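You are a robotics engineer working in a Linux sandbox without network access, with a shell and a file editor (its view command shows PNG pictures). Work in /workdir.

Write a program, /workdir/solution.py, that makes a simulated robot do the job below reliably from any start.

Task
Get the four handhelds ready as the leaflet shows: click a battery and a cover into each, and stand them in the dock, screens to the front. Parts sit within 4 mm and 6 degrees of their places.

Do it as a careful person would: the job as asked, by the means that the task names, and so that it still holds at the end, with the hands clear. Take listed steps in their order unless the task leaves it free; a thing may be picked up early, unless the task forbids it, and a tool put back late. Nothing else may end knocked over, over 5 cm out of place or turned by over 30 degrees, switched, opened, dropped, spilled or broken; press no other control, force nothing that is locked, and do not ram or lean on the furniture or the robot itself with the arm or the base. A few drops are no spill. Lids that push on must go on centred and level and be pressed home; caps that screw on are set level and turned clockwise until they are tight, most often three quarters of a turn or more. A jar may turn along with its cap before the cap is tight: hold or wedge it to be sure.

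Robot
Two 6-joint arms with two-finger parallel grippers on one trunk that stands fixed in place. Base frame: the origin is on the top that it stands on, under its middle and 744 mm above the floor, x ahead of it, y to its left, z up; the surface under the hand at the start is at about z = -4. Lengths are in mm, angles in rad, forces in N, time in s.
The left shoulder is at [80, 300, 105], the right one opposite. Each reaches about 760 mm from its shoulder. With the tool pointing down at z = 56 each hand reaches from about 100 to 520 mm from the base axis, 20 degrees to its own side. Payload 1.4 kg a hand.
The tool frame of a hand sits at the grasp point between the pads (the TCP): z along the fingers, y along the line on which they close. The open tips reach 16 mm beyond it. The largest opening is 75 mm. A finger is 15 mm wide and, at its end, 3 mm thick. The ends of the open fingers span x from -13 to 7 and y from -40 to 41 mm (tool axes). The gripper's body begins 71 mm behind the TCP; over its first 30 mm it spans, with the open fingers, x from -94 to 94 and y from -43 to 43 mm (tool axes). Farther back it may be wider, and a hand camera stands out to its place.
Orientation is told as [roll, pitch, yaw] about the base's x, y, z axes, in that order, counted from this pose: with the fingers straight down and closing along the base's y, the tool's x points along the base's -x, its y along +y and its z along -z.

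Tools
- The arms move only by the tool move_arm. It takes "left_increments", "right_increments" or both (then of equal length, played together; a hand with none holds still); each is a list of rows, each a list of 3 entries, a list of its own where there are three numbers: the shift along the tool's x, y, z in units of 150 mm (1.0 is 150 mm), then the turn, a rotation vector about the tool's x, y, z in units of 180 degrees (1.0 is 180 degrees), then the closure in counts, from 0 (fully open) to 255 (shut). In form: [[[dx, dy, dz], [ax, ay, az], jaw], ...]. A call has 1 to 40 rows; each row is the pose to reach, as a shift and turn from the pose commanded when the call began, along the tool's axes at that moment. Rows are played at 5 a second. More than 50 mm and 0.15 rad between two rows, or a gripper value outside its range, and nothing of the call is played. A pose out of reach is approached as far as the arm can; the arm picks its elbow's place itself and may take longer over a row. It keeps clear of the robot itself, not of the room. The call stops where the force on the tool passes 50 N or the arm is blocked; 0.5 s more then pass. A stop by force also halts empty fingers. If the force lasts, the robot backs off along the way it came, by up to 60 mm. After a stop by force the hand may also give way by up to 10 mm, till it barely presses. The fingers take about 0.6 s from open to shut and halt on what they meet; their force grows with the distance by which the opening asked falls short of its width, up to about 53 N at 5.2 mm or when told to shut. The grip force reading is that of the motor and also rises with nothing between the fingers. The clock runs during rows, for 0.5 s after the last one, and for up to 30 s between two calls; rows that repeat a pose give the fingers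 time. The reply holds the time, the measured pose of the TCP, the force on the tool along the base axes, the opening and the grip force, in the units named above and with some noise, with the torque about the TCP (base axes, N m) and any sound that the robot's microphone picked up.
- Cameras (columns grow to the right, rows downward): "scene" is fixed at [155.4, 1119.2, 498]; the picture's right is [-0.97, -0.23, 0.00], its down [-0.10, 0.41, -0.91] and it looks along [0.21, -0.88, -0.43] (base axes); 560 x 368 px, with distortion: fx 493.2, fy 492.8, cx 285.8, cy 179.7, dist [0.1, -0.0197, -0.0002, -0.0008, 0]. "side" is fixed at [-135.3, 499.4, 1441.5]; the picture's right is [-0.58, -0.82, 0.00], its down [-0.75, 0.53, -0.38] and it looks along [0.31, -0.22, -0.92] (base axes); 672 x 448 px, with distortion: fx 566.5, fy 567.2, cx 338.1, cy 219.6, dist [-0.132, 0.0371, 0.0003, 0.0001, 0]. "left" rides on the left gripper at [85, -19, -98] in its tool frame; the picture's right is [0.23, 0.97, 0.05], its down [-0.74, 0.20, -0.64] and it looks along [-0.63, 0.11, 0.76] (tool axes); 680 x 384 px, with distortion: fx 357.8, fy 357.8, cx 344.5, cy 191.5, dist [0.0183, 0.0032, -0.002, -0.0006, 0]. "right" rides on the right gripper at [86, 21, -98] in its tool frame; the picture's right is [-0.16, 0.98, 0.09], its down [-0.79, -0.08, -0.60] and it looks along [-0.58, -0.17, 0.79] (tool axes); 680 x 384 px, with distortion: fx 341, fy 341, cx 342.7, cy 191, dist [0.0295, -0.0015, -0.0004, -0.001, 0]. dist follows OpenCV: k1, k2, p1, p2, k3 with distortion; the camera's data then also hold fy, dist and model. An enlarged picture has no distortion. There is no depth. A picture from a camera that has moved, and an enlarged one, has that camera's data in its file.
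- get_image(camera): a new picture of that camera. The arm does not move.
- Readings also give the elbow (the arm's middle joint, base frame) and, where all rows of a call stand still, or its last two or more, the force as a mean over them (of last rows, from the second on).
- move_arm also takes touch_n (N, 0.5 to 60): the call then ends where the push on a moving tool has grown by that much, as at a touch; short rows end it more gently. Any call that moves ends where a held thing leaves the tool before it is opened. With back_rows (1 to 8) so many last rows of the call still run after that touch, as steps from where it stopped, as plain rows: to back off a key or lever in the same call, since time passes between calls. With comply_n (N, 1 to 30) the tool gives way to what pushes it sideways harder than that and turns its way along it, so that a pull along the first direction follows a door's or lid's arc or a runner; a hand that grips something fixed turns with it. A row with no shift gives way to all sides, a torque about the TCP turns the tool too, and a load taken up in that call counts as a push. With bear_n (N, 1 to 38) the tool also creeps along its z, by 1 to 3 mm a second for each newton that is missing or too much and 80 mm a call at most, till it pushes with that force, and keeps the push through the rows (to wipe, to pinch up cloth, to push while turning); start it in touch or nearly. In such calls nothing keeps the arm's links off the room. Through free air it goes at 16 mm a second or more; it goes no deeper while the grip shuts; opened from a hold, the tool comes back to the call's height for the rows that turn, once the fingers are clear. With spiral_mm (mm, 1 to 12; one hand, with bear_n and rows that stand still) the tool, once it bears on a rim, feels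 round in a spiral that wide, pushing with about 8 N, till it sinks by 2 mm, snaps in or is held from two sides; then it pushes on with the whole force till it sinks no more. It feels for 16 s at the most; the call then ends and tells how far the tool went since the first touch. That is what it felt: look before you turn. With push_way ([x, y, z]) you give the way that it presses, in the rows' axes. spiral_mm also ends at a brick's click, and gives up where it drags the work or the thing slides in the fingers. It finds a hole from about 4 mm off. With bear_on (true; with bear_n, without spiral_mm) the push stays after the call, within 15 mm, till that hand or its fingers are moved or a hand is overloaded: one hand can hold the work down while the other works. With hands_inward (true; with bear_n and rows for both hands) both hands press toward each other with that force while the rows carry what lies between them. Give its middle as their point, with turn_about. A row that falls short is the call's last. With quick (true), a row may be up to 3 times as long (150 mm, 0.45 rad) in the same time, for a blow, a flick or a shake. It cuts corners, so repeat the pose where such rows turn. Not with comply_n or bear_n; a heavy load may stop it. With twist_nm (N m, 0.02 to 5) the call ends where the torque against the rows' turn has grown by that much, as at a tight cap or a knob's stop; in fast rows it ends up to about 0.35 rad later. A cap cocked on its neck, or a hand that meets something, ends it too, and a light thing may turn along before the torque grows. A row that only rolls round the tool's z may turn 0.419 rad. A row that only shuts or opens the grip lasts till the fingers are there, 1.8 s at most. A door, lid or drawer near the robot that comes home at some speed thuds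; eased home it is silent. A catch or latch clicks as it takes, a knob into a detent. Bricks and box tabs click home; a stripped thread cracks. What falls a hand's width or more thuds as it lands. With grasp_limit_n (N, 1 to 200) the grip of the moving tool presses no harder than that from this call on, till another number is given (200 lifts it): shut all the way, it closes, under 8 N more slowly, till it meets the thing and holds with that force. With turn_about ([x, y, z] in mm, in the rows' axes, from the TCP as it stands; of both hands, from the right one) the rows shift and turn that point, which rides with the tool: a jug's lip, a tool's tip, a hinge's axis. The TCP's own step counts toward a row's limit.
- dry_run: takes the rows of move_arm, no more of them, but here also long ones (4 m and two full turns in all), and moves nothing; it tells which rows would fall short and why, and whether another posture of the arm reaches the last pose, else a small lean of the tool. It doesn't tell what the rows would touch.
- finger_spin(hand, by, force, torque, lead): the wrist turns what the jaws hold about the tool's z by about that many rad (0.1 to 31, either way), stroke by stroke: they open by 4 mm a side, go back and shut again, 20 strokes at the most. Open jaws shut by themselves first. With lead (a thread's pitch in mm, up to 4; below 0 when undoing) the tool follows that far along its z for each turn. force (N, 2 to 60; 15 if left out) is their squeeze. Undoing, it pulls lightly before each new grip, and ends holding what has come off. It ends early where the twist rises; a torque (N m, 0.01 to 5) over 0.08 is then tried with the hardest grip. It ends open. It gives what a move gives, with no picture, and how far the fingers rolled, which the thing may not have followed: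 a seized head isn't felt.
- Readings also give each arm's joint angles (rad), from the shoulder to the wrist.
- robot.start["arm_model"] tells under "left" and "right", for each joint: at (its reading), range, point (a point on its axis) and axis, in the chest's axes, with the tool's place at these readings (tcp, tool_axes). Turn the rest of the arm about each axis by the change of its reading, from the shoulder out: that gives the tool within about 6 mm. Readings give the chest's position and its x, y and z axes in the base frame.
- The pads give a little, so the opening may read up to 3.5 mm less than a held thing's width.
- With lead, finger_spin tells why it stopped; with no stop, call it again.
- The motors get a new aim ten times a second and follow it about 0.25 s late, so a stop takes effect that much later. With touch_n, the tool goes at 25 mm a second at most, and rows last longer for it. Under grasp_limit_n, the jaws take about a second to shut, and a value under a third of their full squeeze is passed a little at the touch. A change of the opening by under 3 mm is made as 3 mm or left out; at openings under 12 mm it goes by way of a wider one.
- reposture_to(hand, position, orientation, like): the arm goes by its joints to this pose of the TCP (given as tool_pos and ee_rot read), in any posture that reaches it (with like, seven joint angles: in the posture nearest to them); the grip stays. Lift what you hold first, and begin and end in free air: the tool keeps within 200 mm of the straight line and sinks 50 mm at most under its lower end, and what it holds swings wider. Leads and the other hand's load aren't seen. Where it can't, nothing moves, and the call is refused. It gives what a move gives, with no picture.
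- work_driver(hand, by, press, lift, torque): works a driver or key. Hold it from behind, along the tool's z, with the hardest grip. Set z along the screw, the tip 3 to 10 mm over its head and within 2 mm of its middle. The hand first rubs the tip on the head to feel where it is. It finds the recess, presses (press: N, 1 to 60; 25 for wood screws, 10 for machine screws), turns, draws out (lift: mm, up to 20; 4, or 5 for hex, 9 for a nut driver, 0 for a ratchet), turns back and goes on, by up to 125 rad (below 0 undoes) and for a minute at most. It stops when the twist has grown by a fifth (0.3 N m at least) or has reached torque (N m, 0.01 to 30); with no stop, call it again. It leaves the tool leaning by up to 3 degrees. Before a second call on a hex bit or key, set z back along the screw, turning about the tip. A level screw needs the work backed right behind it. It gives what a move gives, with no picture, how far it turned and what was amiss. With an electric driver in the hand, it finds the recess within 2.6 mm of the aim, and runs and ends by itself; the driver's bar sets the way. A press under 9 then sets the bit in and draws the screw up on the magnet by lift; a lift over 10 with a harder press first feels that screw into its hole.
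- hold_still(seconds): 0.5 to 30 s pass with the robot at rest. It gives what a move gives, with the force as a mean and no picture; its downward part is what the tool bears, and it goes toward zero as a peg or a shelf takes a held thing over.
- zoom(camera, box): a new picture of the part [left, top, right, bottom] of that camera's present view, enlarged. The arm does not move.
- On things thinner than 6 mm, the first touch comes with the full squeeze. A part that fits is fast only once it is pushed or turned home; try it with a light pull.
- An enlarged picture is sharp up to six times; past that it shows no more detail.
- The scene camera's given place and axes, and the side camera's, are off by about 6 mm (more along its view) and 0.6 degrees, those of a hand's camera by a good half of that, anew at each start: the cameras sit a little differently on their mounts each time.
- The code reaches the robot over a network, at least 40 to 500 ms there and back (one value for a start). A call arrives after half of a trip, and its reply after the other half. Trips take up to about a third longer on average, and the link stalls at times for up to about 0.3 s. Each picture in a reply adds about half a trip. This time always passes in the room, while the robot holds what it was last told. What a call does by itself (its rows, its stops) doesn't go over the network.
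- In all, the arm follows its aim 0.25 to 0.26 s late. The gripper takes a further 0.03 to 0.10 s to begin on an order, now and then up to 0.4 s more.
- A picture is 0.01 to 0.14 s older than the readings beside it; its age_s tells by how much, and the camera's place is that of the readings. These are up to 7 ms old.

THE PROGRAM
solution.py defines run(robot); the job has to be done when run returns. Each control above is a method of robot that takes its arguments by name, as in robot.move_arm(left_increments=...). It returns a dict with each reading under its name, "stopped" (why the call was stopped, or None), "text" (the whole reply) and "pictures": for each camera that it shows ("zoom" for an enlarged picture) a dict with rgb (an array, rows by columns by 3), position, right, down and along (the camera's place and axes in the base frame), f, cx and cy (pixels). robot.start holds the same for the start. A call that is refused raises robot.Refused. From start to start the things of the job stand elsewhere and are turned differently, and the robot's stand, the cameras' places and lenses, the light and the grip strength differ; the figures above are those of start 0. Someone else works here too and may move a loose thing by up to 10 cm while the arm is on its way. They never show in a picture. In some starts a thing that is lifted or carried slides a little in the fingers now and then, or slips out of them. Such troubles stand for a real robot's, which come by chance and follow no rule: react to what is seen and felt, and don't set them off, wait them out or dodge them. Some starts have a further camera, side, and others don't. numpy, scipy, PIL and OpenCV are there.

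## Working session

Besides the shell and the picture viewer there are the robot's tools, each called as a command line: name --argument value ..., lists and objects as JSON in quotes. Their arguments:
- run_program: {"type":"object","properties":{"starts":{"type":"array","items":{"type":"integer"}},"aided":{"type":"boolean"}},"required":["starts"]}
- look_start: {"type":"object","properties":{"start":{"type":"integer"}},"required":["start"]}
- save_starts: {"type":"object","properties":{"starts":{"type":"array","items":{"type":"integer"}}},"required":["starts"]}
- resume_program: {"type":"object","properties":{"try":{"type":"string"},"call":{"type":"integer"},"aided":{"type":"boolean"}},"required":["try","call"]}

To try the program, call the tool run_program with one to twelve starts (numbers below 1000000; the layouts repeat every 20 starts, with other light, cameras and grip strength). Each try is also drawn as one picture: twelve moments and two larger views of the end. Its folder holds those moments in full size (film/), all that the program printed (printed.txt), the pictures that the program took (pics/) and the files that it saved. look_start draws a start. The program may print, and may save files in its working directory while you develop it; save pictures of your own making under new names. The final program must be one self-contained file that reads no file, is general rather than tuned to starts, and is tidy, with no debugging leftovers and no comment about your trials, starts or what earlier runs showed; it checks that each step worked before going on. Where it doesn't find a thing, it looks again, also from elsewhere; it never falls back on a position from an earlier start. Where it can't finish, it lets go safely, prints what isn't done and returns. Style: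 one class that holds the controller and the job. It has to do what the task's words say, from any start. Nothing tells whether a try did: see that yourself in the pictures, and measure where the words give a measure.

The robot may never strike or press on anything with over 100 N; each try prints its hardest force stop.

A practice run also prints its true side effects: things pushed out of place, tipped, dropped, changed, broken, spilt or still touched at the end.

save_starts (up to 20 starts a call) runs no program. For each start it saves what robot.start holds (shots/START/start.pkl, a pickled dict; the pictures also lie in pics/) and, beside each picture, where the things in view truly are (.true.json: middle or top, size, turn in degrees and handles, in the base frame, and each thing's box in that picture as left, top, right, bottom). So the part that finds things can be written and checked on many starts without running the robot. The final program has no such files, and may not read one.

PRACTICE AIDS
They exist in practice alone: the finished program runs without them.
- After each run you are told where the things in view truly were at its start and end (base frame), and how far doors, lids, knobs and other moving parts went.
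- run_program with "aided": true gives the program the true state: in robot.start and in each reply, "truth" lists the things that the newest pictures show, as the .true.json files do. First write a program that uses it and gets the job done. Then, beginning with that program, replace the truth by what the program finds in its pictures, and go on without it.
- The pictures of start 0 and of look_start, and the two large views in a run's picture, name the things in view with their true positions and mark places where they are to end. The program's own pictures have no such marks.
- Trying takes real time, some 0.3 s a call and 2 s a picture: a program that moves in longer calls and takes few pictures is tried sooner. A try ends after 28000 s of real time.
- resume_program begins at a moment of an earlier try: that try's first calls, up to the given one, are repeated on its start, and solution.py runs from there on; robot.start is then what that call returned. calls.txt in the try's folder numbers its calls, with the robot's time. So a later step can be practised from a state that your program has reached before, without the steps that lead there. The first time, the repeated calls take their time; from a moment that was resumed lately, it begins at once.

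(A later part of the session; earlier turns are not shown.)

```bash
cd /workdir && sed -n 1460,1760p solution.py
```

```text
            return goals[k].finish(things[t], ending[k, :, h, g].argmin())
        for other in np.argsort(passing[k, h, g])[:6]:
            if passing[k, h, g, other] < resting[k, :, h, g].min(initial=500):
                pose = self.meeting(things[t], grasps[other])
                if pose is not None:
                    return self.hand_over(things[t], pose, grasps[other])
        return self.lay_down(things[t], spots[least(resting[k, :, h, g])[0]])

    # ------------------------------------------------------------ batteries and covers

    def seats(self, host, stage):
        """The poses that a part may have in a handheld."""
        return [self.on(host.value, stage.seat) @ turn(z=yaw) for yaw in stage.yaws]

    def nearest_seat(self, part, host, stage):
        return min(self.seats(host, stage), key=lambda seat: gap(seat, self.where(part))[1])

    def misfit(self, part, host, stage):
        """How far a part is from its seat: sideways and upward in mm, and in degrees."""
        miss = between(self.nearest_seat(part, host, stage), self.where(part))
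        return np.array([math.hypot(*miss[:2]), miss[2], math.degrees(np.linalg.norm(miss[3:]))])

    def fit_next(self, stage):
        """Do the next move towards a part of this stage in every handheld. One that didn't click in is set anew."""
        for host in self.of_kind(stage.after):
            if not host.firm:
                host.kind = stage.before
                if not any(inside(part.value[:3, 3], self.solids([host], 5)) for part in self.of_kind(stage.part)):
                    self.things.append(self.new_thing(stage.part, self.seats(host, stage)[0]))
        parts, hosts = self.of_kind(stage.part), self.of_kind(stage.before)
        askew, self.askew = self.askew, None
        if not any(part.holder for part in parts):
            if not hosts:
                return self.stages.remove(stage)
            for part, host in itertools.product(parts, hosts):
                if part is not askew and (self.misfit(part, host, stage) / (3 if part.wedged else 1) < ON_SEAT).all():
                    return self.press(part, host, stage)
        return self.deliver(parts, [
            SimpleNamespace(poses=self.seats(host, stage), hosts=[host],
                            finish=lambda part, yaw, host=host: self.insert(part, host, stage, yaw)) for host in hosts])

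    def insert(self, part, host, stage, yaw):
        """Line a held part up with its seat and leave it lying on it."""
        hand = part.holder

        def above(height):
            return self.seats(host, stage)[yaw] @ shift(z=height) @ inverse(part.value)

        self.hover(hand, [part, host], above(36), above(0))
        for attempt in range(8):
            self.reach(hand, above(12), 0.8)
            self.confirm(hand, part, host)
            if (self.misfit(part, host, stage) < (1.1 + attempt / 5, 16, 2)).all():
                for _ in range(2):  # into touch, for a part that falls onto the rim may bounce off
                    self.line(hand, above(3.5), 3)
                self.look(hand)
                if (self.misfit(part, host, stage) < (1.8, 8, 3)).all():
                    break
                self.try_lift(part, host)
        else:
            raise RuntimeError(f"a {part.kind.name} didn't get onto its seat")
        self.release(hand, part)
        self.loosen(host, JOSTLE)
        self.line(hand, shift(z=30) @ self.tool(hand))
        self.confirm(hand, part, host)

    def press(self, part, host, stage):
        """Press with the fingertips on the middle of a part that lies on its seat, until it clicks."""
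        ways = PRESSES[part.kind.name]
        _, h, way = least(self.efforts([part.value], ways, [part, host], -8))
        hand = self.hands[h]
        self.ask_opening(hand, 65)
        self.hover(hand, [part], *(shift(z=height) @ self.at(part.value, ways[way]) for height in (22, 0, -30)))
        self.ask_opening(hand, 14)
        self.reach(hand, shift(z=3) @ self.at(part.value, ways[way]), 1.5, 6)
        down, depth, heard = np.r_[-self.tool(hand)[2, :3], 0, 0, 0], 0, self.clicks
        while self.clicks == heard and depth < 60 and np.linalg.norm(hand.force) < 43:
            step = 4 if hand.force[2] < 26 else 2
            depth += step
            if self.command(hand, np.linspace(0 * down, step * down, 3)[1:]):
                break
        self.command(hand, np.linspace(0 * down, -(depth + 5) * down, 5)[1:])
        self.loosen(host, JOSTLE)
        fitted = sum(HANDHELDS.index(thing.kind) for thing in self.of_kind(*HANDHELDS))
        if self.clicks > min(heard, fitted):  # a part in a handheld that was found anew may have clicked before
            self.forget(part)
            host.kind, host.firm = stage.after, True
            self.failures, self.moves = [], 0
        else:
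            self.put(part, part.value, None, spread(2, 2))
            self.askew, part.fresh = part, True
        self.ask_opening(hand, 65)
        self.line(hand, shift(z=25) @ self.tool(hand), 7)
        self.confirm(hand, host)
        if self.askew:
            raise RuntimeError(f"a {part.kind.name} didn't click in")

    # ------------------------------------------------------------ the dock

    def pockets(self):
        """The poses of handhelds that stand in the dock."""
        return [self.on(dock.value, mouth @ STANDING) for dock in self.of_kind(DOCK) for mouth in MOUTHS]

    def off_pocket(self, thing, k):
        """How far a handheld's foot is from the bottom of a pocket: across, upward and to the rear."""
        foot = (0, -CLOSED.half[1] * self.scale, 0)
        return np.abs(apply(inverse(self.pockets()[k]) @ self.where(thing), foot) - foot)

    def docked(self, thing):
        return not thing.holder and any(
            (self.off_pocket(thing, k) < (5, 4, 6)).all() and gap(thing.value, pocket)[1] < 8
            for k, pocket in enumerate(self.pockets()))

    def dock_next(self):
        """Do the next move towards all handhelds standing in the dock."""
        handhelds = self.of_kind(CLOSED)
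        self.deliver([thing for thing in handhelds if not self.docked(thing)], [
            SimpleNamespace(poses=[pocket], hosts=[], finish=lambda thing, _, k=k: self.stand(thing, k))
            for k, pocket in enumerate(self.pockets())
            if all(thing.holder or gap(pocket, thing.value)[0] > 50 for thing in handhelds + self.lost)])

    def viewpoint(self, hand, points, way, distance, avoid=()):
        """A free pose from which a hand's camera sees some points, about from a direction and a distance,
        and clear of the balls to avoid; or None."""
        around, middle = self.surroundings(hand, alone=not avoid), np.mean(points, axis=0)
        around.arm = np.concatenate([around.arm, *avoid])
        screens = self.solids(thing for thing in self.of_kind(CLOSED) if self.docked(thing))

        def posed(place):
            tool = turn(*place[:2]) @ turn(z=place[2]) @ DOWN
            tool[:3, 3] = middle - apply(tool @ hand.camera.value, np.r_[place[3:5], 1] * place[5])
            return tool

        def cost(place):
            tool = posed(place)
            q, eye = self.joints(hand, tool), (tool @ hand.camera.value)[:3, 3]
            spare = slack(hand.arm, q)
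            if spare < 5:
                return 1000 - spare
            rays = np.linspace(eye, points, 12)[:-1].reshape(-1, 3)
            things, arms, fence = self.clearance(self.balls(hand, q, 75), around)
            room = min(things - 25, arms - 30, fence, apart(np.c_[rays, np.zeros(len(rays))], around.arm) - 3)
            if room < 0:
                return 500 - room
            fingers = [(tool @ shift(-18, y, -28), np.array([23, 8, 45])) for y in (44, -44)]
            aside = 1 - (eye - middle) @ way / np.linalg.norm(eye - middle)
            return (abs(place[5] - distance) / 20 + 60 * aside ** 2 + 30 / spare + max(0, 60 - arms) / 6
                    + 5 * hidden(eye, points, screens + fingers, 2).sum() + self.misgiving(hand, tool) / 4)

        value, place = self.descend(cost, (0, 0, 0, 0, -0.1, 310), (65, 65, 180, 0.45, 0.15, 130))
        return posed(place) if value < 400 else None

    def stand(self, thing, k):
        """Lower a handheld into a pocket of the dock while the other hand's camera watches."""
        hand, (dock,) = thing.holder, self.of_kind(DOCK)
        watcher = self.other(hand)

        def above(height, nod=0):
            return self.pockets()[k] @ shift(0, height - 43, -0.5) @ turn(x=nod) @ shift(y=43) @ inverse(thing.value)

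        def within(*limits):
            self.loosen(thing, spread(1.0, 0.3))
            view = self.look(watcher)
            seen = thing in view.found or thing in self.look(hand).found
            return seen and (self.off_pocket(thing, k) < limits).all()

        self.park(watcher)
        self.travel(hand, above(60), above(0))
        self.look(hand)
        mouth = self.on(dock.value, MOUTHS[k])
        post = self.viewpoint(watcher, apply(mouth, [(x, -15, z) for x in (-30, 30) for z in (0, 50)]),
                              mouth[:3, :3] @ (0, -0.8, 0.6), 180,
                              [self.balls(hand, self.joints(hand, above(0) @ shift(z=z)), 75) for z in (0, -55)])
        if post is not None:
            self.ask_opening(watcher, 75)
            self.travel(watcher, post)
            if self.confirm(watcher, dock):
                raise RuntimeError("the dock can't be seen")
        else:
            watcher = hand
        for attempt in range(8):
            self.reach(hand, above(38), 1.0, 6)
            if within(1.3 + attempt / 5, 48, 1.3 + attempt / 5):
                self.line(hand, above(14), 5)
                if within(4, 22, 4):
                    break
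        else:
            raise RuntimeError("a handheld didn't get into its pocket")
        self.line(hand, above(-4, 2), 5)
        if not within(4, 9, 4):
            raise RuntimeError("a handheld didn't get to the bottom of its pocket")
        self.release(hand, thing)
        hand.retreat = self.tool(hand) @ shift(z=-55)
        self.line(hand, hand.retreat)
        if self.confirm(watcher, thing):
            self.lose(thing, "can't be seen in its pocket")
        if not self.docked(thing):
            raise RuntimeError("a handheld doesn't stand right")
        self.failures, self.moves = [], 0

    # ------------------------------------------------------------ the job

    def missing(self):
        """The names of the things that the job needs and whose places aren't known."""
        empty, loaded, closed, batteries, covers, docks = (
            len(self.of_kind(kind)) for kind in (*HANDHELDS, BATTERY, COVER, DOCK))
        lacks = {"the dock": docks < 1, "a handheld": empty + loaded + closed < 4, "a battery": batteries < empty,
                 "a cover": covers < empty + loaded}
        return [name for name in lacks if lacks[name]]

    def search(self):
        """Look for what is missing: around the place where it was last seen, and then all over the table."""
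        spots = [] if self.last_seen is None else [
            self.last_seen[:2] + radius * self.random.normal(size=2) for radius in (0, 0, 50, 80)]
        spots += [np.add(spot, self.random.uniform(-50, 50, 2)) for spot in TOUR * 2]
        for x, y in spots:
            for hand in sorted(self.hands, key=lambda hand: -hand.side * y)[:1 + (abs(y) < 200)]:
                with contextlib.suppress(RuntimeError):
                    view = self.glance(hand, shift(x, y, self.floor.value[0]), self.random.uniform(230, 350))
                    if view.hunches and self.missing():
                        self.glance(hand, self.in_room(view, max(view.hunches, key=merit).pose), 170)
                if not self.missing():
                    return
        raise LookupError(f"{' and '.join(self.missing())} can't be found")

    def glance(self, hand, place, distance):
        """Search the view of a place, taken from above it and somewhat towards its z."""
        way = EYE[2] + 0.7 * place[:3, 2] + 0.3 * self.random.normal(size=3)
        post = self.viewpoint(hand, [place[:3, 3]], way / np.linalg.norm(way), distance)
        if post is None:
            raise RuntimeError("there is no free view")
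        self.park(self.other(hand))
        self.ask_opening(hand, 75)
        self.travel(hand, post)
        view = self.look(hand)
        self.scan(view, True)
        return view

    def back_off(self):
        """Bring the hands back into free air after a step was broken off."""
        for hand in self.hands:
            if hand.retreat is not None and gap(self.tool(hand), hand.retreat)[0] > 10:
                self.line(hand, hand.retreat, 8)

    def undone(self):
        """What is still to be done, in words."""
        counts = {f"lack their {stage.part.name}": len(self.of_kind(stage.after, CLOSED)) for stage in self.stages}
        counts["aren't in the dock"] = sum(map(self.docked, self.of_kind(CLOSED)))
        return [f"{4 - count} of the handhelds {lack}" for lack, count in counts.items() if count < 4]

    def work(self):
        """Go on with the job from whatever state it is in."""
        self.back_off()
        if not self.calibrated:
            self.survey()
        while self.stages or self.undone():
            self.moves += 1
            if self.moves % 12 == 0:
                raise RuntimeError("the last moves have led nowhere")
            if not self.missing():
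                self.lost = []
            if self.missing() and not any(map(self.load, self.hands)):
                self.search()
            elif self.stages:
                self.fit_next(self.stages[0])
            else:
                self.dock_next()
                if not self.undone():
                    self.glance(self.hands[0], self.pockets()[1] @ FACE_UP, 300)  # a last look at the full dock

    def leave(self):
        """Lay down what the hands hold and bring them to rest."""
        self.back_off()
        for load in filter(None, map(self.load, self.hands)):
            self.deliver([load], [])
        for hand in self.random.permutation(self.hands):
            self.park(hand)

    def persist(self, action, tries):
        """Take an action up again after each setback, unless too many come in a row."""
        self.failures = []
        for _ in range(60):
            try:
                action()
                break
            except (RuntimeError, ValueError, LookupError, self.robot.Refused) as why:
                print(f"Setback: {why}.")
                self.failures.append({hand.name: hand.aim for hand in self.hands})
                if len(self.failures) >= tries or isinstance(why, LookupError):
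                    break

    def run(self):
        self.persist(self.work, 20)
        self.persist(self.leave, 5)
        print(f"Not done: {'; '.join(self.undone())}." if self.undone() else "All four handhelds stand in the dock.")


def run(robot):
    Job(robot).run()
```

View /workdir/runs/031_start115/film.png

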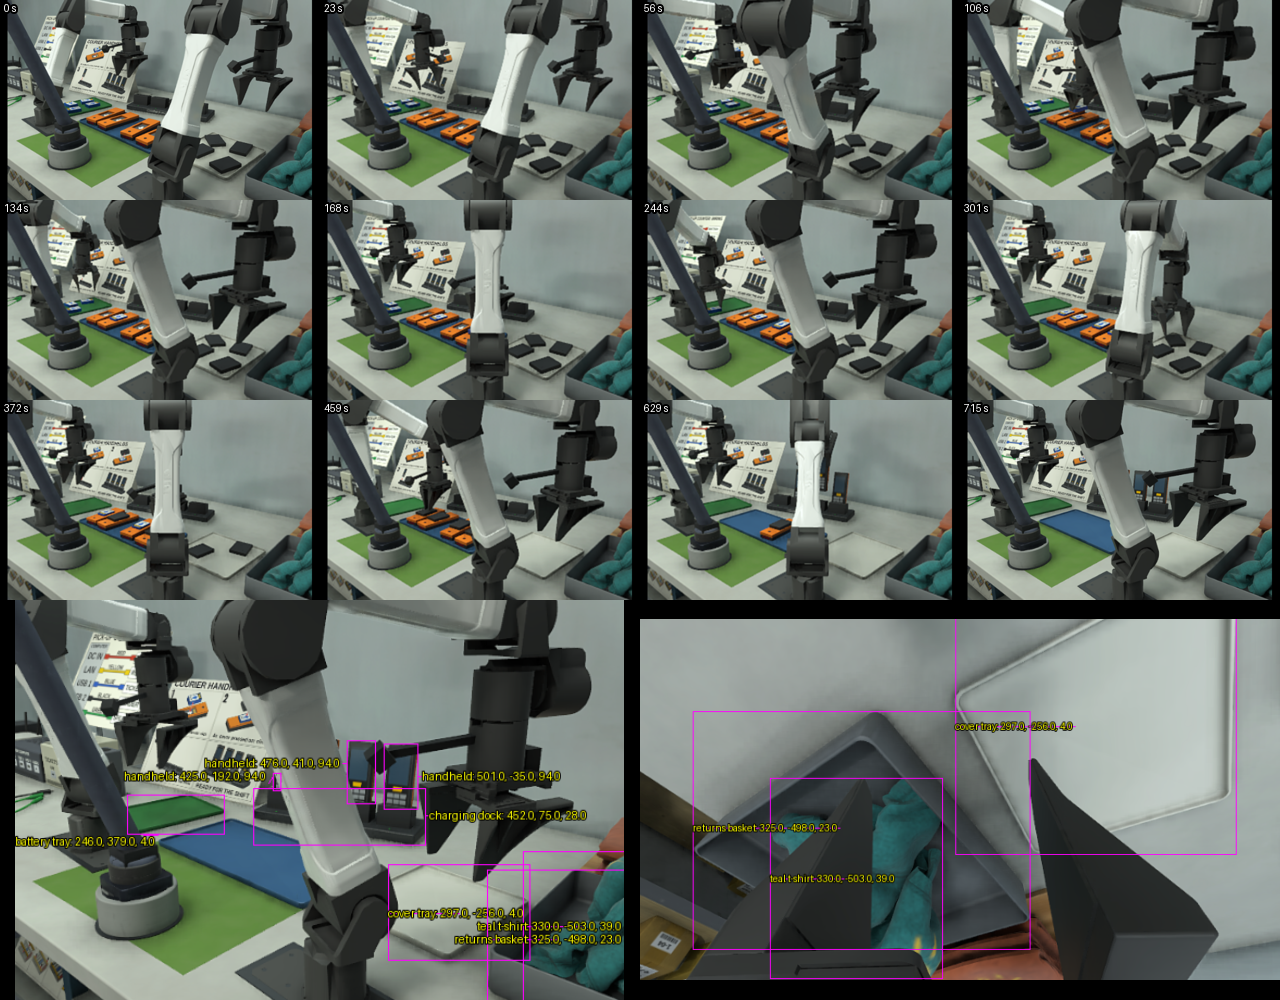

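run_program --starts '[140,141,142,143,144,145,146,147,148,149,150,151]'

```text
start 140: the program ran to its end; ended at 765 s after 565 calls; force stops 0; side effects: none; picture: runs/033_start140/film.png
truly, at the start (base frame, mm): charging dock middle [443.0, 43.0, 26.0], turned -95.0 degrees; handheld middle [278.0, 182.0, 11.0], turned 84.0 degrees; handheld middle [276.0, 92.0, 11.0], turned 85.0 degrees; handheld middle [268.0, -6.0, 11.0], turned -100.0 degrees; handheld middle [263.0, -76.0, 11.0], turned 82.0 degrees; battery middle [258.0, 391.0, 7.0], turned 77.0 degrees; battery cover middle [220.0, -215.0, 5.0], turned -12.0 degrees; battery middle [256.0, 322.0, 7.0], turned 117.0 degrees; battery cover middle [209.0, -297.0, 5.0], turned 93.0 degrees; battery middle [340.0, 391.0, 7.0], turned -99.0 degrees; battery cover middle [322.0, -212.0, 5.0], turned 169.0 degrees; battery middle [365.0, 321.0, 7.0], turned -134.0 degrees; battery cover middle [302.0, -300.0, 5.0], turned 8.0 degrees; battery tray middle [309.0, 359.0, 1.0], turned -94.0 degrees; cover tray middle [258.0, -249.0, 1.0], turned -97.0 degrees; folded orange t-shirt middle [521.0, -509.0, 56.0], turned -95.0 degrees
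truly, at the end (base frame, mm): charging dock middle [443.0, 43.0, 26.0], turned -95.0 degrees; handheld middle [451.0, 1.0, 94.0], turned 85.0 degrees; handheld middle [444.0, -82.0, 94.0], turned 85.0 degrees; handheld middle [458.0, 83.0, 94.0], turned 85.0 degrees; handheld middle [465.0, 165.0, 94.0], turned 85.0 degrees; battery middle [462.0, 0.0, 92.0], turned 85.0 degrees; battery cover middle [481.0, 164.0, 91.0], turned -95.0 degrees; battery middle [455.0, -83.0, 92.0], turned 85.0 degrees; battery cover middle [460.0, -83.0, 91.0], turned -95.0 degrees; battery middle [476.0, 165.0, 92.0], turned 85.0 degrees; battery cover middle [474.0, 81.0, 91.0], turned -95.0 degrees; battery middle [469.0, 82.0, 92.0], turned 85.0 degrees; battery cover middle [467.0, -1.0, 91.0], turned -95.0 degrees; battery tray middle [309.0, 359.0, 1.0], turned -94.0 degrees; cover tray middle [254.0, -250.0, 1.0], turned -97.0 degrees; teal t-shirt middle [239.0, -502.0, 36.0], its own corners (two of the hem, then the upper outer ends) [[230.0, -467.0, 2.0], [214.0, -489.0, 2.0], [250.0, -577.0, 1.0], [181.0, -397.0, 1.0]], the middle of its top edge [273.0, -451.0, 3.0], 19% lying open
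Setback: a cover is no longer at its place.
All four handhelds stand in the dock.

start 141: the program ran to its end; ended at 645 s after 539 calls; force stops 0; side effects: none; picture: runs/033_start141/film.png
truly, at the start (base frame, mm): charging dock middle [481.0, 155.0, 23.0], turned -96.0 degrees; handheld middle [284.0, 241.0, 9.0], turned 92.0 degrees; handheld middle [278.0, 175.0, 9.0], turned 93.0 degrees; handheld middle [281.0, 94.0, 9.0], turned 93.0 degrees; handheld middle [285.0, 12.0, 9.0], turned -73.0 degrees; battery middle [222.0, 457.0, 5.0], turned 24.0 degrees; battery cover middle [254.0, -124.0, 3.0], turned 72.0 degrees; battery middle [254.0, 386.0, 5.0], turned 70.0 degrees; battery cover middle [266.0, -205.0, 3.0], turned -179.0 degrees; battery middle [306.0, 473.0, 5.0], turned -79.0 degrees; battery cover middle [347.0, -134.0, 3.0], turned 0.0 degrees; battery middle [322.0, 416.0, 5.0], turned 115.0 degrees; battery cover middle [347.0, -207.0, 3.0], turned 91.0 degrees; teal t-shirt middle [305.0, -428.0, 34.0], its own corners (two of the hem, then the upper outer ends) [[292.0, -394.0, 0.0], [278.0, -418.0, 0.0], [324.0, -501.0, -1.0], [235.0, -331.0, -1.0]], the middle of its top edge [332.0, -374.0, 2.0], 19% lying open; returns basket middle [299.0, -423.0, 18.0], turned -89.0 degrees; cover tray middle [292.0, -168.0, -1.0], turned -90.0 degrees
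truly, at the end (base frame, mm): charging dock middle [481.0, 155.0, 23.0], turned -96.0 degrees; handheld middle [496.0, 193.0, 87.0], turned 84.0 degrees; handheld middle [480.0, 37.0, 87.0], turned 84.0 degrees; handheld middle [488.0, 114.0, 87.0], turned 84.0 degrees; handheld middle [503.0, 271.0, 87.0], turned 84.0 degrees; battery middle [506.0, 192.0, 85.0], turned 83.0 degrees; battery cover middle [510.0, 191.0, 84.0], turned 84.0 degrees; battery middle [498.0, 113.0, 85.0], turned 84.0 degrees; battery cover middle [518.0, 269.0, 84.0], turned -96.0 degrees; battery middle [514.0, 269.0, 85.0], turned 84.0 degrees; battery cover middle [495.0, 35.0, 84.0], turned 84.0 degrees; battery middle [490.0, 36.0, 85.0], turned 84.0 degrees; battery cover middle [503.0, 113.0, 84.0], turned 84.0 degrees; teal t-shirt middle [305.0, -428.0, 34.0], its own corners (two of the hem, then the upper outer ends) [[292.0, -394.0, 0.0], [278.0, -418.0, 0.0], [324.0, -501.0, -1.0], [235.0, -331.0, -1.0]], the middle of its top edge [332.0, -374.0, 2.0], 19% lying open; battery tray middle [272.0, 432.0, 0.0], turned -73.0 degrees; returns basket middle [299.0, -423.0, 18.0], turned -89.0 degrees
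All four handhelds stand in the dock.

start 142: the program ran to its end; ended at 633 s after 520 calls; force stops 0; side effects: none; picture: runs/033_start142/film.png
truly, at the start (base frame, mm): charging dock middle [500.0, 92.0, 24.0], turned -71.0 degrees; handheld middle [280.0, 185.0, 8.0], turned -90.0 degrees; handheld middle [285.0, 86.0, 8.0], turned 98.0 degrees; handheld middle [296.0, 0.0, 8.0], turned 104.0 degrees; handheld middle [302.0, -76.0, 8.0], turned -77.0 degrees; battery middle [234.0, 383.0, 5.0], turned 10.0 degrees; battery cover middle [321.0, -192.0, 3.0], turned -175.0 degrees; battery middle [238.0, 320.0, 5.0], turned 93.0 degrees; battery cover middle [309.0, -273.0, 3.0], turned -97.0 degrees; battery middle [307.0, 418.0, 5.0], turned -22.0 degrees; battery cover middle [405.0, -191.0, 3.0], turned -66.0 degrees; battery middle [332.0, 355.0, 5.0], turned 110.0 degrees; battery cover middle [407.0, -281.0, 3.0], turned 98.0 degrees; cover tray middle [354.0, -234.0, -1.0], turned -88.0 degrees; battery tray middle [267.0, 374.0, -1.0], turned -73.0 degrees; teal t-shirt middle [376.0, -490.0, 34.0], its own corners (two of the hem, then the upper outer ends) [[360.0, -457.0, 0.0], [349.0, -482.0, 0.0], [401.0, -561.0, -1.0], [299.0, -398.0, -1.0]], the middle of its top edge [399.0, -434.0, 1.0], 19% lying open
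truly, at the end (base frame, mm): charging dock middle [500.0, 92.0, 24.0], turned -71.0 degrees; handheld middle [550.0, -19.0, 90.0], turned 109.0 degrees; handheld middle [524.0, 57.0, 90.0], turned 109.0 degrees; handheld middle [497.0, 133.0, 90.0], turned 109.0 degrees; handheld middle [472.0, 210.0, 90.0], turned 109.0 degrees; battery middle [560.0, -15.0, 88.0], turned 109.0 degrees; battery cover middle [512.0, 138.0, 87.0], turned 109.0 degrees; battery middle [507.0, 137.0, 88.0], turned 109.0 degrees; battery cover middle [565.0, -14.0, 86.0], turned -71.0 degrees; battery middle [482.0, 214.0, 88.0], turned 109.0 degrees; battery cover middle [539.0, 62.0, 86.0], turned -71.0 degrees; battery middle [534.0, 60.0, 88.0], turned 109.0 degrees; battery cover middle [487.0, 215.0, 86.0], turned -71.0 degrees; battery tray middle [266.0, 373.0, -1.0], turned -72.0 degrees; cover tray middle [354.0, -234.0, -1.0], turned -88.0 degrees; teal t-shirt middle [376.0, -490.0, 34.0], its own corners (two of the hem, then the upper outer ends) [[360.0, -457.0, 0.0], [349.0, -482.0, 0.0], [401.0, -561.0, -1.0], [299.0, -398.0, -1.0]], the middle of its top edge [399.0, -434.0, 1.0], 19% lying open
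All four handhelds stand in the dock.

start 143: the program ran to its end; ended at 711 s after 537 calls; force stops 0; side effects: none; picture: runs/033_start143/film.png
truly, at the start (base frame, mm): charging dock middle [457.0, 53.0, 22.0], turned -89.0 degrees; handheld middle [273.0, 197.0, 6.0], turned -99.0 degrees; handheld middle [271.0, 121.0, 6.0], turned 80.0 degrees; handheld middle [273.0, 28.0, 6.0], turned 85.0 degrees; handheld middle [266.0, -49.0, 6.0], turned 91.0 degrees; battery middle [233.0, 393.0, 2.0], turned 104.0 degrees; battery cover middle [251.0, -210.0, 1.0], turned 74.0 degrees; battery middle [234.0, 321.0, 2.0], turned 96.0 degrees; battery cover middle [257.0, -299.0, 1.0], turned 53.0 degrees; battery middle [339.0, 380.0, 2.0], turned 61.0 degrees; battery cover middle [340.0, -215.0, 1.0], turned 90.0 degrees; battery middle [321.0, 310.0, 2.0], turned 96.0 degrees; battery cover middle [365.0, -294.0, 1.0], turned -150.0 degrees; cover tray middle [299.0, -254.0, -4.0], turned -85.0 degrees; battery tray middle [282.0, 353.0, -4.0], turned -95.0 degrees; leaflet middle [529.0, 472.0, 127.0], turned -85.0 degrees
truly, at the end (base frame, mm): charging dock middle [457.0, 53.0, 22.0], turned -89.0 degrees; handheld middle [470.0, 12.0, 90.0], turned 91.0 degrees; handheld middle [472.0, -71.0, 90.0], turned 91.0 degrees; handheld middle [468.0, 95.0, 90.0], turned 91.0 degrees; handheld middle [465.0, 177.0, 90.0], turned 91.0 degrees; battery middle [483.0, -71.0, 87.0], turned 91.0 degrees; battery cover middle [481.0, 178.0, 86.0], turned 92.0 degrees; battery middle [480.0, 12.0, 87.0], turned 92.0 degrees; battery cover middle [488.0, -71.0, 86.0], turned -88.0 degrees; battery middle [476.0, 178.0, 87.0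], turned 92.0 degrees; battery cover middle [483.0, 95.0, 86.0], turned 91.0 degrees; battery middle [478.0, 95.0, 87.0], turned 92.0 degrees; battery cover middle [485.0, 12.0, 86.0], turned 92.0 degrees; battery tray middle [282.0, 353.0, -4.0], turned -95.0 degrees; cover tray middle [299.0, -254.0, -4.0], turned -85.0 degrees; teal t-shirt middle [326.0, -515.0, 31.0], its own corners (two of the hem, then the upper outer ends) [[311.0, -482.0, -3.0], [299.0, -506.0, -3.0], [349.0, -586.0, -4.0], [252.0, -421.0, -4.0]], the middle of its top edge [351.0, -459.0, -2.0], 19% lying open
All four handhelds stand in the dock.

start 144: the program ran to its end; ended at 889 s after 570 calls; force stops 0; side effects: none; picture: runs/033_start144/film.png
truly, at the start (base frame, mm): charging dock middle [470.0, -53.0, 23.0], turned -98.0 degrees; handheld middle [291.0, 94.0, 8.0], turned 89.0 degrees; handheld middle [282.0, 25.0, 8.0], turned 85.0 degrees; handheld middle [274.0, -53.0, 8.0], turned 84.0 degrees; handheld middle [265.0, -130.0, 8.0], turned 84.0 degrees; battery middle [284.0, 330.0, 4.0], turned 82.0 degrees; battery cover middle [241.0, -269.0, 3.0], turned 91.0 degrees; battery middle [252.0, 266.0, 4.0], turned -38.0 degrees; battery cover middle [218.0, -338.0, 3.0], turned 68.0 degrees; battery middle [365.0, 310.0, 4.0], turned 36.0 degrees; battery cover middle [326.0, -284.0, 3.0], turned 106.0 degrees; battery middle [336.0, 241.0, 4.0], turned -46.0 degrees; battery cover middle [313.0, -359.0, 3.0], turned -83.0 degrees; battery tray middle [312.0, 287.0, -2.0], turned -106.0 degrees; cover tray middle [277.0, -308.0, -2.0], turned -101.0 degrees; leaflet middle [626.0, 421.0, 125.0], turned -88.0 degrees
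truly, at the end (base frame, mm): charging dock middle [470.0, -53.0, 23.0], turned -98.0 degrees; handheld middle [465.0, -178.0, 92.0], turned 82.0 degrees; handheld middle [476.0, -95.0, 92.0], turned 82.0 degrees; handheld middle [498.0, 70.0, 92.0], turned 82.0 degrees; handheld middle [487.0, -13.0, 92.0], turned 82.0 degrees; battery middle [486.0, -97.0, 89.0], turned 82.0 degrees; battery cover middle [503.0, -15.0, 88.0], turned 82.0 degrees; battery middle [509.0, 68.0, 89.0], turned 82.0 degrees; battery cover middle [480.0, -180.0, 88.0], turned -98.0 degrees; battery middle [475.0, -179.0, 89.0], turned 82.0 degrees; battery cover middle [514.0, 67.0, 88.0], turned 82.0 degrees; battery middle [497.0, -14.0, 89.0], turned 82.0 degrees; battery cover middle [492.0, -97.0, 88.0], turned -98.0 degrees; cover tray middle [275.0, -303.0, -2.0], turned -100.0 degrees; battery tray middle [312.0, 287.0, -2.0], turned -106.0 degrees; teal t-shirt middle [247.0, -576.0, 33.0], its own corners (two of the hem, then the upper outer ends) [[239.0, -540.0, -1.0], [222.0, -562.0, -1.0], [257.0, -650.0, -2.0], [191.0, -470.0, -2.0]], the middle of its top edge [281.0, -525.0, 1.0], 19% lying open
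All four handhelds stand in the dock.

start 145: the program ran to its end; ended at 624 s after 534 calls; force stops 0; side effects: none; picture: runs/033_start145/film.png
truly, at the start (base frame, mm): charging dock middle [493.0, 42.0, 23.0], turned -88.0 degrees; handheld middle [290.0, 193.0, 9.0], turned 93.0 degrees; handheld middle [300.0, 115.0, 9.0], turned 89.0 degrees; handheld middle [299.0, 28.0, 9.0], turned 93.0 degrees; handheld middle [308.0, -51.0, 9.0], turned 82.0 degrees; battery middle [256.0, 411.0, 5.0], turned 135.0 degrees; battery cover middle [288.0, -198.0, 3.0], turned 86.0 degrees; battery middle [266.0, 334.0, 5.0], turned 96.0 degrees; battery cover middle [299.0, -285.0, 3.0], turned 14.0 degrees; battery middle [351.0, 418.0, 5.0], turned -145.0 degrees; battery cover middle [371.0, -175.0, 3.0], turned -2.0 degrees; battery middle [342.0, 345.0, 5.0], turned 116.0 degrees; battery cover middle [366.0, -266.0, 3.0], turned 109.0 degrees; cover tray middle [334.0, -232.0, -1.0], turned -86.0 degrees; battery tray middle [302.0, 375.0, -1.0], turned -83.0 degrees; teal t-shirt middle [343.0, -513.0, 35.0], its own corners (two of the hem, then the upper outer ends) [[329.0, -479.0, 0.0], [316.0, -503.0, 0.0], [363.0, -585.0, 0.0], [272.0, -416.0, 0.0]], the middle of its top edge [369.0, -458.0, 2.0], 19% lying open
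truly, at the end (base frame, mm): charging dock middle [493.0, 42.0, 23.0], turned -88.0 degrees; handheld middle [510.0, -78.0, 89.0], turned 92.0 degrees; handheld middle [506.0, 2.0, 89.0], turned 92.0 degrees; handheld middle [503.0, 82.0, 89.0], turned 92.0 degrees; handheld middle [499.0, 162.0, 89.0], turned 92.0 degrees; battery middle [521.0, -78.0, 87.0], turned 92.0 degrees; battery cover middle [515.0, 162.0, 86.0], turned 92.0 degrees; battery middle [517.0, 2.0, 87.0], turned 92.0 degrees; battery cover middle [522.0, 3.0, 86.0], turned 92.0 degrees; battery middle [510.0, 162.0, 87.0], turned 92.0 degrees; battery cover middle [518.0, 83.0, 86.0], turned -88.0 degrees; battery middle [514.0, 83.0, 87.0], turned 92.0 degrees; battery cover middle [525.0, -78.0, 86.0], turned 92.0 degrees; battery tray middle [302.0, 375.0, -1.0], turned -83.0 degrees; cover tray middle [333.0, -231.0, -1.0], turned -86.0 degrees; teal t-shirt middle [343.0, -513.0, 35.0], its own corners (two of the hem, then the upper outer ends) [[329.0, -479.0, 0.0], [316.0, -503.0, 0.0], [363.0, -585.0, 0.0], [272.0, -416.0, 0.0]], the middle of its top edge [369.0, -458.0, 2.0], 19% lying open
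All four handhelds stand in the dock.

start 146: the program ran to its end; ended at 655 s after 549 calls; force stops 0; side effects: none; picture: runs/033_start146/film.png
truly, at the start (base frame, mm): charging dock middle [410.0, 54.0, 29.0], turned -77.0 degrees; handheld middle [213.0, 201.0, 13.0], turned 90.0 degrees; handheld middle [213.0, 116.0, 13.0], turned 90.0 degrees; handheld middle [213.0, 31.0, 13.0], turned 90.0 degrees; handheld middle [213.0, -54.0, 13.0], turned -87.0 degrees; battery middle [199.0, 418.0, 9.0], turned 98.0 degrees; battery cover middle [214.0, -184.0, 8.0], turned -75.0 degrees; battery middle [193.0, 351.0, 9.0], turned -169.0 degrees; battery cover middle [218.0, -258.0, 8.0], turned 101.0 degrees; battery middle [285.0, 417.0, 9.0], turned 3.0 degrees; battery cover middle [315.0, -175.0, 8.0], turned 91.0 degrees; battery middle [288.0, 336.0, 9.0], turned 107.0 degrees; battery cover middle [322.0, -248.0, 8.0], turned -93.0 degrees; cover tray middle [267.0, -219.0, 3.0], turned -87.0 degrees; folded orange t-shirt middle [544.0, -464.0, 58.0], turned -90.0 degrees; folded orange t-shirt middle [545.0, -469.0, 37.0], turned -88.0 degrees
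truly, at the end (base frame, mm): charging dock middle [410.0, 54.0, 29.0], turned -77.0 degrees; handheld middle [431.0, 16.0, 98.0], turned 103.0 degrees; handheld middle [450.0, -67.0, 98.0], turned 103.0 degrees; handheld middle [393.0, 180.0, 98.0], turned 103.0 degrees; handheld middle [412.0, 97.0, 98.0], turned 103.0 degrees; battery middle [461.0, -64.0, 96.0], turned 103.0 degrees; battery cover middle [447.0, 20.0, 95.0], turned -77.0 degrees; battery middle [404.0, 182.0, 96.0], turned 103.0 degrees; battery cover middle [428.0, 101.0, 95.0], turned -77.0 degrees; battery middle [423.0, 100.0, 96.0], turned 103.0 degrees; battery cover middle [466.0, -63.0, 95.0], turned -77.0 degrees; battery middle [442.0, 18.0, 96.0], turned 103.0 degrees; battery cover middle [409.0, 183.0, 95.0], turned -77.0 degrees; battery tray middle [245.0, 375.0, 3.0], turned -94.0 degrees; teal t-shirt middle [263.0, -486.0, 38.0], its own corners (two of the hem, then the upper outer ends) [[250.0, -452.0, 4.0], [237.0, -476.0, 4.0], [281.0, -559.0, 3.0], [195.0, -388.0, 3.0]], the middle of its top edge [291.0, -432.0, 5.0], 19% lying open; returns basket middle [258.0, -481.0, 20.0], turned -90.0 degrees
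All four handhelds stand in the dock.

start 147: the program ran to its end; ended at 584 s after 510 calls; force stops 0; side effects: none; picture: runs/033_start147/film.png
truly, at the start (base frame, mm): charging dock middle [453.0, -46.0, 19.0], turned -93.0 degrees; handheld middle [259.0, 91.0, 5.0], turned 84.0 degrees; handheld middle [249.0, 4.0, 5.0], turned 85.0 degrees; handheld middle [237.0, -70.0, 5.0], turned 78.0 degrees; handheld middle [236.0, -154.0, 5.0], turned 90.0 degrees; battery middle [241.0, 314.0, 1.0], turned 90.0 degrees; battery cover middle [236.0, -320.0, 0.0], turned 94.0 degrees; battery middle [225.0, 228.0, 1.0], turned 88.0 degrees; battery cover middle [234.0, -396.0, 0.0], turned 35.0 degrees; battery middle [327.0, 303.0, 1.0], turned 31.0 degrees; battery cover middle [323.0, -314.0, 0.0], turned 86.0 degrees; battery middle [304.0, 222.0, 1.0], turned -1.0 degrees; battery cover middle [320.0, -404.0, 0.0], turned -97.0 degrees; battery tray middle [272.0, 266.0, -4.0], turned -91.0 degrees; cover tray middle [278.0, -352.0, -4.0], turned -90.0 degrees; leaflet middle [578.0, 381.0, 127.0], turned -91.0 degrees
truly, at the end (base frame, mm): charging dock middle [453.0, -46.0, 19.0], turned -93.0 degrees; handheld middle [462.0, -85.0, 84.0], turned 87.0 degrees; handheld middle [457.0, -164.0, 84.0], turned 87.0 degrees; handheld middle [471.0, 71.0, 84.0], turned 87.0 degrees; handheld middle [466.0, -7.0, 84.0], turned 87.0 degrees; battery middle [472.0, -86.0, 82.0], turned 87.0 degrees; battery cover middle [472.0, -165.0, 81.0], turned 86.0 degrees; battery middle [467.0, -164.0, 82.0], turned 87.0 degrees; battery cover middle [486.0, 70.0, 81.0], turned 87.0 degrees; battery middle [481.0, 70.0, 82.0],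 turned 87.0 degrees; battery cover middle [477.0, -86.0, 81.0], turned 87.0 degrees; battery middle [477.0, -8.0, 82.0], turned 87.0 degrees; battery cover middle [481.0, -8.0, 81.0], turned -94.0 degrees; cover tray middle [278.0, -352.0, -4.0], turned -90.0 degrees; battery tray middle [272.0, 266.0, -4.0], turned -91.0 degrees; green plug middle [148.0, 537.0, -4.0], turned -65.0 degrees
All four handhelds stand in the dock.

start 148: the program ran to its end; ended at 797 s after 531 calls; force stops 0; side effects: none; picture: runs/033_start148/film.png
truly, at the start (base frame, mm): charging dock middle [469.0, 51.0, 22.0], turned -104.0 degrees; handheld middle [341.0, 238.0, 7.0], turned 73.0 degrees; handheld middle [323.0, 145.0, 7.0], turned 77.0 degrees; handheld middle [294.0, 70.0, 7.0], turned -92.0 degrees; handheld middle [275.0, -6.0, 7.0], turned -90.0 degrees; battery middle [335.0, 413.0, 4.0], turned 49.0 degrees; battery cover middle [274.0, -161.0, 3.0], turned -138.0 degrees; battery middle [310.0, 349.0, 4.0], turned 7.0 degrees; battery cover middle [254.0, -259.0, 3.0], turned -80.0 degrees; battery middle [406.0, 398.0, 4.0], turned -172.0 degrees; battery cover middle [350.0, -179.0, 3.0], turned -23.0 degrees; battery middle [384.0, 325.0, 4.0], turned -83.0 degrees; battery cover middle [349.0, -277.0, 3.0], turned 79.0 degrees; battery tray middle [364.0, 375.0, -2.0], turned -110.0 degrees; cover tray middle [308.0, -216.0, -1.0], turned -103.0 degrees; handheld tray middle [304.0, 109.0, -2.0], turned -104.0 degrees
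truly, at the end (base frame, mm): charging dock middle [469.0, 51.0, 22.0], turned -104.0 degrees; handheld middle [470.0, 10.0, 87.0], turned 76.0 degrees; handheld middle [451.0, -67.0, 87.0], turned 76.0 degrees; handheld middle [489.0, 87.0, 87.0], turned 76.0 degrees; handheld middle [508.0, 164.0, 87.0], turned 76.0 degrees; battery middle [461.0, -70.0, 85.0], turned 76.0 degrees; battery cover middle [485.0, 6.0, 84.0], turned 76.0 degrees; battery middle [518.0, 161.0, 85.0], turned 76.0 degrees; battery cover middle [523.0, 160.0, 84.0], turned 76.0 degrees; battery middle [500.0, 84.0, 85.0], turned 76.0 degrees; battery cover middle [466.0, -71.0, 84.0], turned 76.0 degrees; battery middle [480.0, 8.0, 85.0], turned 76.0 degrees; battery cover middle [504.0, 83.0, 84.0], turned -104.0 degrees; teal t-shirt middle [273.0, -484.0, 33.0], its own corners (two of the hem, then the upper outer ends) [[265.0, -448.0, -1.0], [249.0, -470.0, -1.0], [283.0, -558.0, -2.0], [217.0, -378.0, -2.0]], the middle of its top edge [307.0, -433.0, 0.0], 19% lying open; returns basket middle [269.0, -477.0, 15.0], turned -96.0 degrees; battery tray middle [364.0, 375.0, -2.0], turned -110.0 degrees
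Setback: the dock can't be seen.
All four handhelds stand in the dock.

start 149: the program ran to its end; ended at 684 s after 547 calls; force stops 0; side effects: none; picture: runs/033_start149/film.png
truly, at the start (base frame, mm): charging dock middle [466.0, 44.0, 28.0], turned -88.0 degrees; handheld middle [273.0, 206.0, 12.0], turned 88.0 degrees; handheld middle [291.0, 89.0, 12.0], turned -80.0 degrees; handheld middle [297.0, 11.0, 12.0], turned 91.0 degrees; handheld middle [304.0, -78.0, 12.0], turned 97.0 degrees; battery middle [230.0, 412.0, 8.0], turned 59.0 degrees; battery cover middle [277.0, -225.0, 6.0], turned 80.0 degrees; battery middle [223.0, 341.0, 8.0], turned 91.0 degrees; battery cover middle [269.0, -311.0, 6.0], turned 102.0 degrees; battery middle [314.0, 410.0, 8.0], turned -169.0 degrees; battery cover middle [374.0, -203.0, 6.0], turned 108.0 degrees; battery middle [307.0, 343.0, 8.0], turned 88.0 degrees; battery cover middle [365.0, -302.0, 6.0], turned 89.0 degrees; cover tray middle [324.0, -258.0, 2.0], turned -89.0 degrees; battery tray middle [268.0, 372.0, 2.0], turned -86.0 degrees; teal t-shirt middle [361.0, -518.0, 37.0], its own corners (two of the hem, then the upper outer ends) [[346.0, -485.0, 2.0], [334.0, -509.0, 2.0], [385.0, -589.0, 2.0], [286.0, -425.0, 2.0]], the middle of its top edge [385.0, -462.0, 4.0], 19% lying open
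truly, at the end (base frame, mm): charging dock middle [466.0, 44.0, 28.0], turned -88.0 degrees; handheld middle [482.0, -82.0, 97.0], turned 92.0 degrees; handheld middle [478.0, 2.0, 97.0], turned 92.0 degrees; handheld middle [476.0, 86.0, 97.0], turned 92.0 degrees; handheld middle [473.0, 171.0, 97.0], turned 92.0 degrees; battery middle [487.0, 87.0, 95.0], turned 92.0 degrees; battery cover middle [492.0, 87.0, 93.0], turned 92.0 degrees; battery middle [493.0, -81.0, 95.0], turned 92.0 degrees; battery cover middle [489.0, 172.0, 93.0], turned 92.0 degrees; battery middle [484.0, 172.0, 95.0], turned 92.0 degrees; battery cover middle [494.0, 3.0, 94.0], turned -88.0 degrees; battery middle [489.0, 3.0, 95.0], turned 92.0 degrees; battery cover middle [499.0, -81.0, 93.0], turned -88.0 degrees; battery tray middle [268.0, 372.0, 2.0], turned -86.0 degrees; cover tray middle [324.0, -258.0, 2.0], turned -89.0 degrees; teal t-shirt middle [361.0, -518.0, 37.0], its own corners (two of the hem, then the upper outer ends) [[346.0, -485.0, 2.0], [334.0, -509.0, 2.0], [385.0, -589.0, 2.0], [286.0, -425.0, 2.0]], the middle of its top edge [385.0, -462.0, 4.0], 19% lying open
All four handhelds stand in the dock.

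start 150: the program ran to its end; ended at 758 s after 510 calls; force stops 0; side effects: none; picture: runs/033_start150/film.png
truly, at the start (base frame, mm): charging dock middle [471.0, 98.0, 27.0], turned -85.0 degrees; handheld middle [280.0, 226.0, 12.0], turned 95.0 degrees; handheld middle [270.0, 152.0, 12.0], turned 94.0 degrees; handheld middle [286.0, 66.0, 12.0], turned -93.0 degrees; handheld middle [269.0, -37.0, 12.0], turned 90.0 degrees; battery middle [273.0, 466.0, 8.0], turned 130.0 degrees; battery cover middle [243.0, -168.0, 7.0], turned -72.0 degrees; battery middle [253.0, 385.0, 8.0], turned 12.0 degrees; battery cover middle [258.0, -239.0, 7.0], turned -165.0 degrees; battery middle [356.0, 460.0, 8.0], turned -134.0 degrees; battery cover middle [334.0, -169.0, 7.0], turned 126.0 degrees; battery middle [351.0, 379.0, 8.0], turned -47.0 degrees; battery cover middle [352.0, -250.0, 7.0], turned -116.0 degrees; cover tray middle [300.0, -206.0, 3.0], turned -86.0 degrees; battery tray middle [306.0, 426.0, 3.0], turned -93.0 degrees; teal t-shirt middle [285.0, -453.0, 38.0], its own corners (two of the hem, then the upper outer ends) [[274.0, -418.0, 3.0], [260.0, -441.0, 3.0], [301.0, -526.0, 3.0], [221.0, -351.0, 3.0]], the middle of its top edge [315.0, -399.0, 5.0], 19% lying open
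truly, at the end (base frame, mm): charging dock middle [471.0, 98.0, 27.0], turned -85.0 degrees; handheld middle [486.0, 60.0, 91.0], turned 95.0 degrees; handheld middle [494.0, -18.0, 91.0], turned 95.0 degrees; handheld middle [479.0, 138.0, 91.0], turned 95.0 degrees; handheld middle [472.0, 217.0, 91.0], turned 95.0 degrees; battery middle [482.0, 218.0, 89.0], turned 95.0 degrees; battery cover middle [501.0, 62.0, 88.0], turned -85.0 degrees; battery middle [503.0, -17.0, 89.0], turned 95.0 degrees; battery cover middle [508.0, -17.0, 88.0], turned 95.0 degrees; battery middle [497.0, 61.0, 89.0], turned 95.0 degrees; battery cover middle [494.0, 140.0, 88.0], turned -85.0 degrees; battery middle [489.0, 139.0, 89.0], turned 95.0 degrees; battery cover middle [486.0, 218.0, 88.0], turned -85.0 degrees; teal t-shirt middle [285.0, -453.0, 38.0], its own corners (two of the hem, then the upper outer ends) [[274.0, -418.0, 3.0], [260.0, -441.0, 3.0], [301.0, -526.0, 3.0], [221.0, -351.0, 3.0]], the middle of its top edge [315.0, -399.0, 5.0], 19% lying open; returns basket middle [280.0, -447.0, 19.0], turned -92.0 degrees; battery tray middle [306.0, 426.0, 3.0], turned -93.0 degrees
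All four handhelds stand in the dock.

start 151: the program ran to its end; ended at 688 s after 534 calls; force stops 0; side effects: none; picture: runs/033_start151/film.png
truly, at the start (base frame, mm): charging dock middle [489.0, 5.0, 27.0], turned -90.0 degrees; handheld middle [318.0, 126.0, 11.0], turned -99.0 degrees; handheld middle [327.0, 35.0, 11.0], turned 91.0 degrees; handheld middle [324.0, -33.0, 11.0], turned 92.0 degrees; handheld middle [324.0, -102.0, 11.0], turned 95.0 degrees; battery middle [296.0, 342.0, 8.0], turned 119.0 degrees; battery cover middle [270.0, -239.0, 6.0], turned -25.0 degrees; battery middle [311.0, 269.0, 8.0], turned -169.0 degrees; battery cover middle [253.0, -331.0, 6.0], turned 99.0 degrees; battery middle [379.0, 351.0, 8.0], turned -118.0 degrees; battery cover middle [374.0, -243.0, 6.0], turned 177.0 degrees; battery middle [376.0, 281.0, 8.0], turned 72.0 degrees; battery cover middle [347.0, -338.0, 6.0], turned -138.0 degrees; battery tray middle [342.0, 307.0, 2.0], turned -85.0 degrees; cover tray middle [308.0, -285.0, 2.0], turned -97.0 degrees; leaflet middle [603.0, 434.0, 127.0], turned -88.0 degrees
truly, at the end (base frame, mm): charging dock middle [489.0, 5.0, 27.0], turned -90.0 degrees; handheld middle [501.0, -120.0, 96.0], turned 90.0 degrees; handheld middle [501.0, -37.0, 96.0], turned 90.0 degrees; handheld middle [501.0, 130.0, 96.0], turned 90.0 degrees; handheld middle [501.0, 47.0, 96.0], turned 90.0 degrees; battery middle [512.0, 130.0, 93.0], turned 90.0 degrees; battery cover middle [517.0, 47.0, 92.0], turned -90.0 degrees; battery middle [512.0, -120.0, 93.0], turned 90.0 degrees; battery cover middle [517.0, 130.0, 92.0], turned 90.0 degrees; battery middle [513.0, 47.0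, 93.0], turned 90.0 degrees; battery cover middle [517.0, -120.0, 92.0], turned 90.0 degrees; battery middle [512.0, -37.0, 93.0], turned 90.0 degrees; battery cover middle [517.0, -37.0, 92.0], turned -90.0 degrees; cover tray middle [309.0, -286.0, 2.0], turned -97.0 degrees; battery tray middle [341.0, 307.0, 2.0], turned -85.0 degrees; teal t-shirt middle [300.0, -559.0, 37.0], its own corners (two of the hem, then the upper outer ends) [[289.0, -525.0, 2.0], [274.0, -547.0, 2.0], [315.0, -633.0, 2.0], [236.0, -457.0, 2.0]], the middle of its top edge [330.0, -506.0, 4.0], 19% lying open
All four handhelds stand in the dock.
```

```bash
cd /workdir && cp solution.py old/solution_033.py
```

```text
(no output)
```

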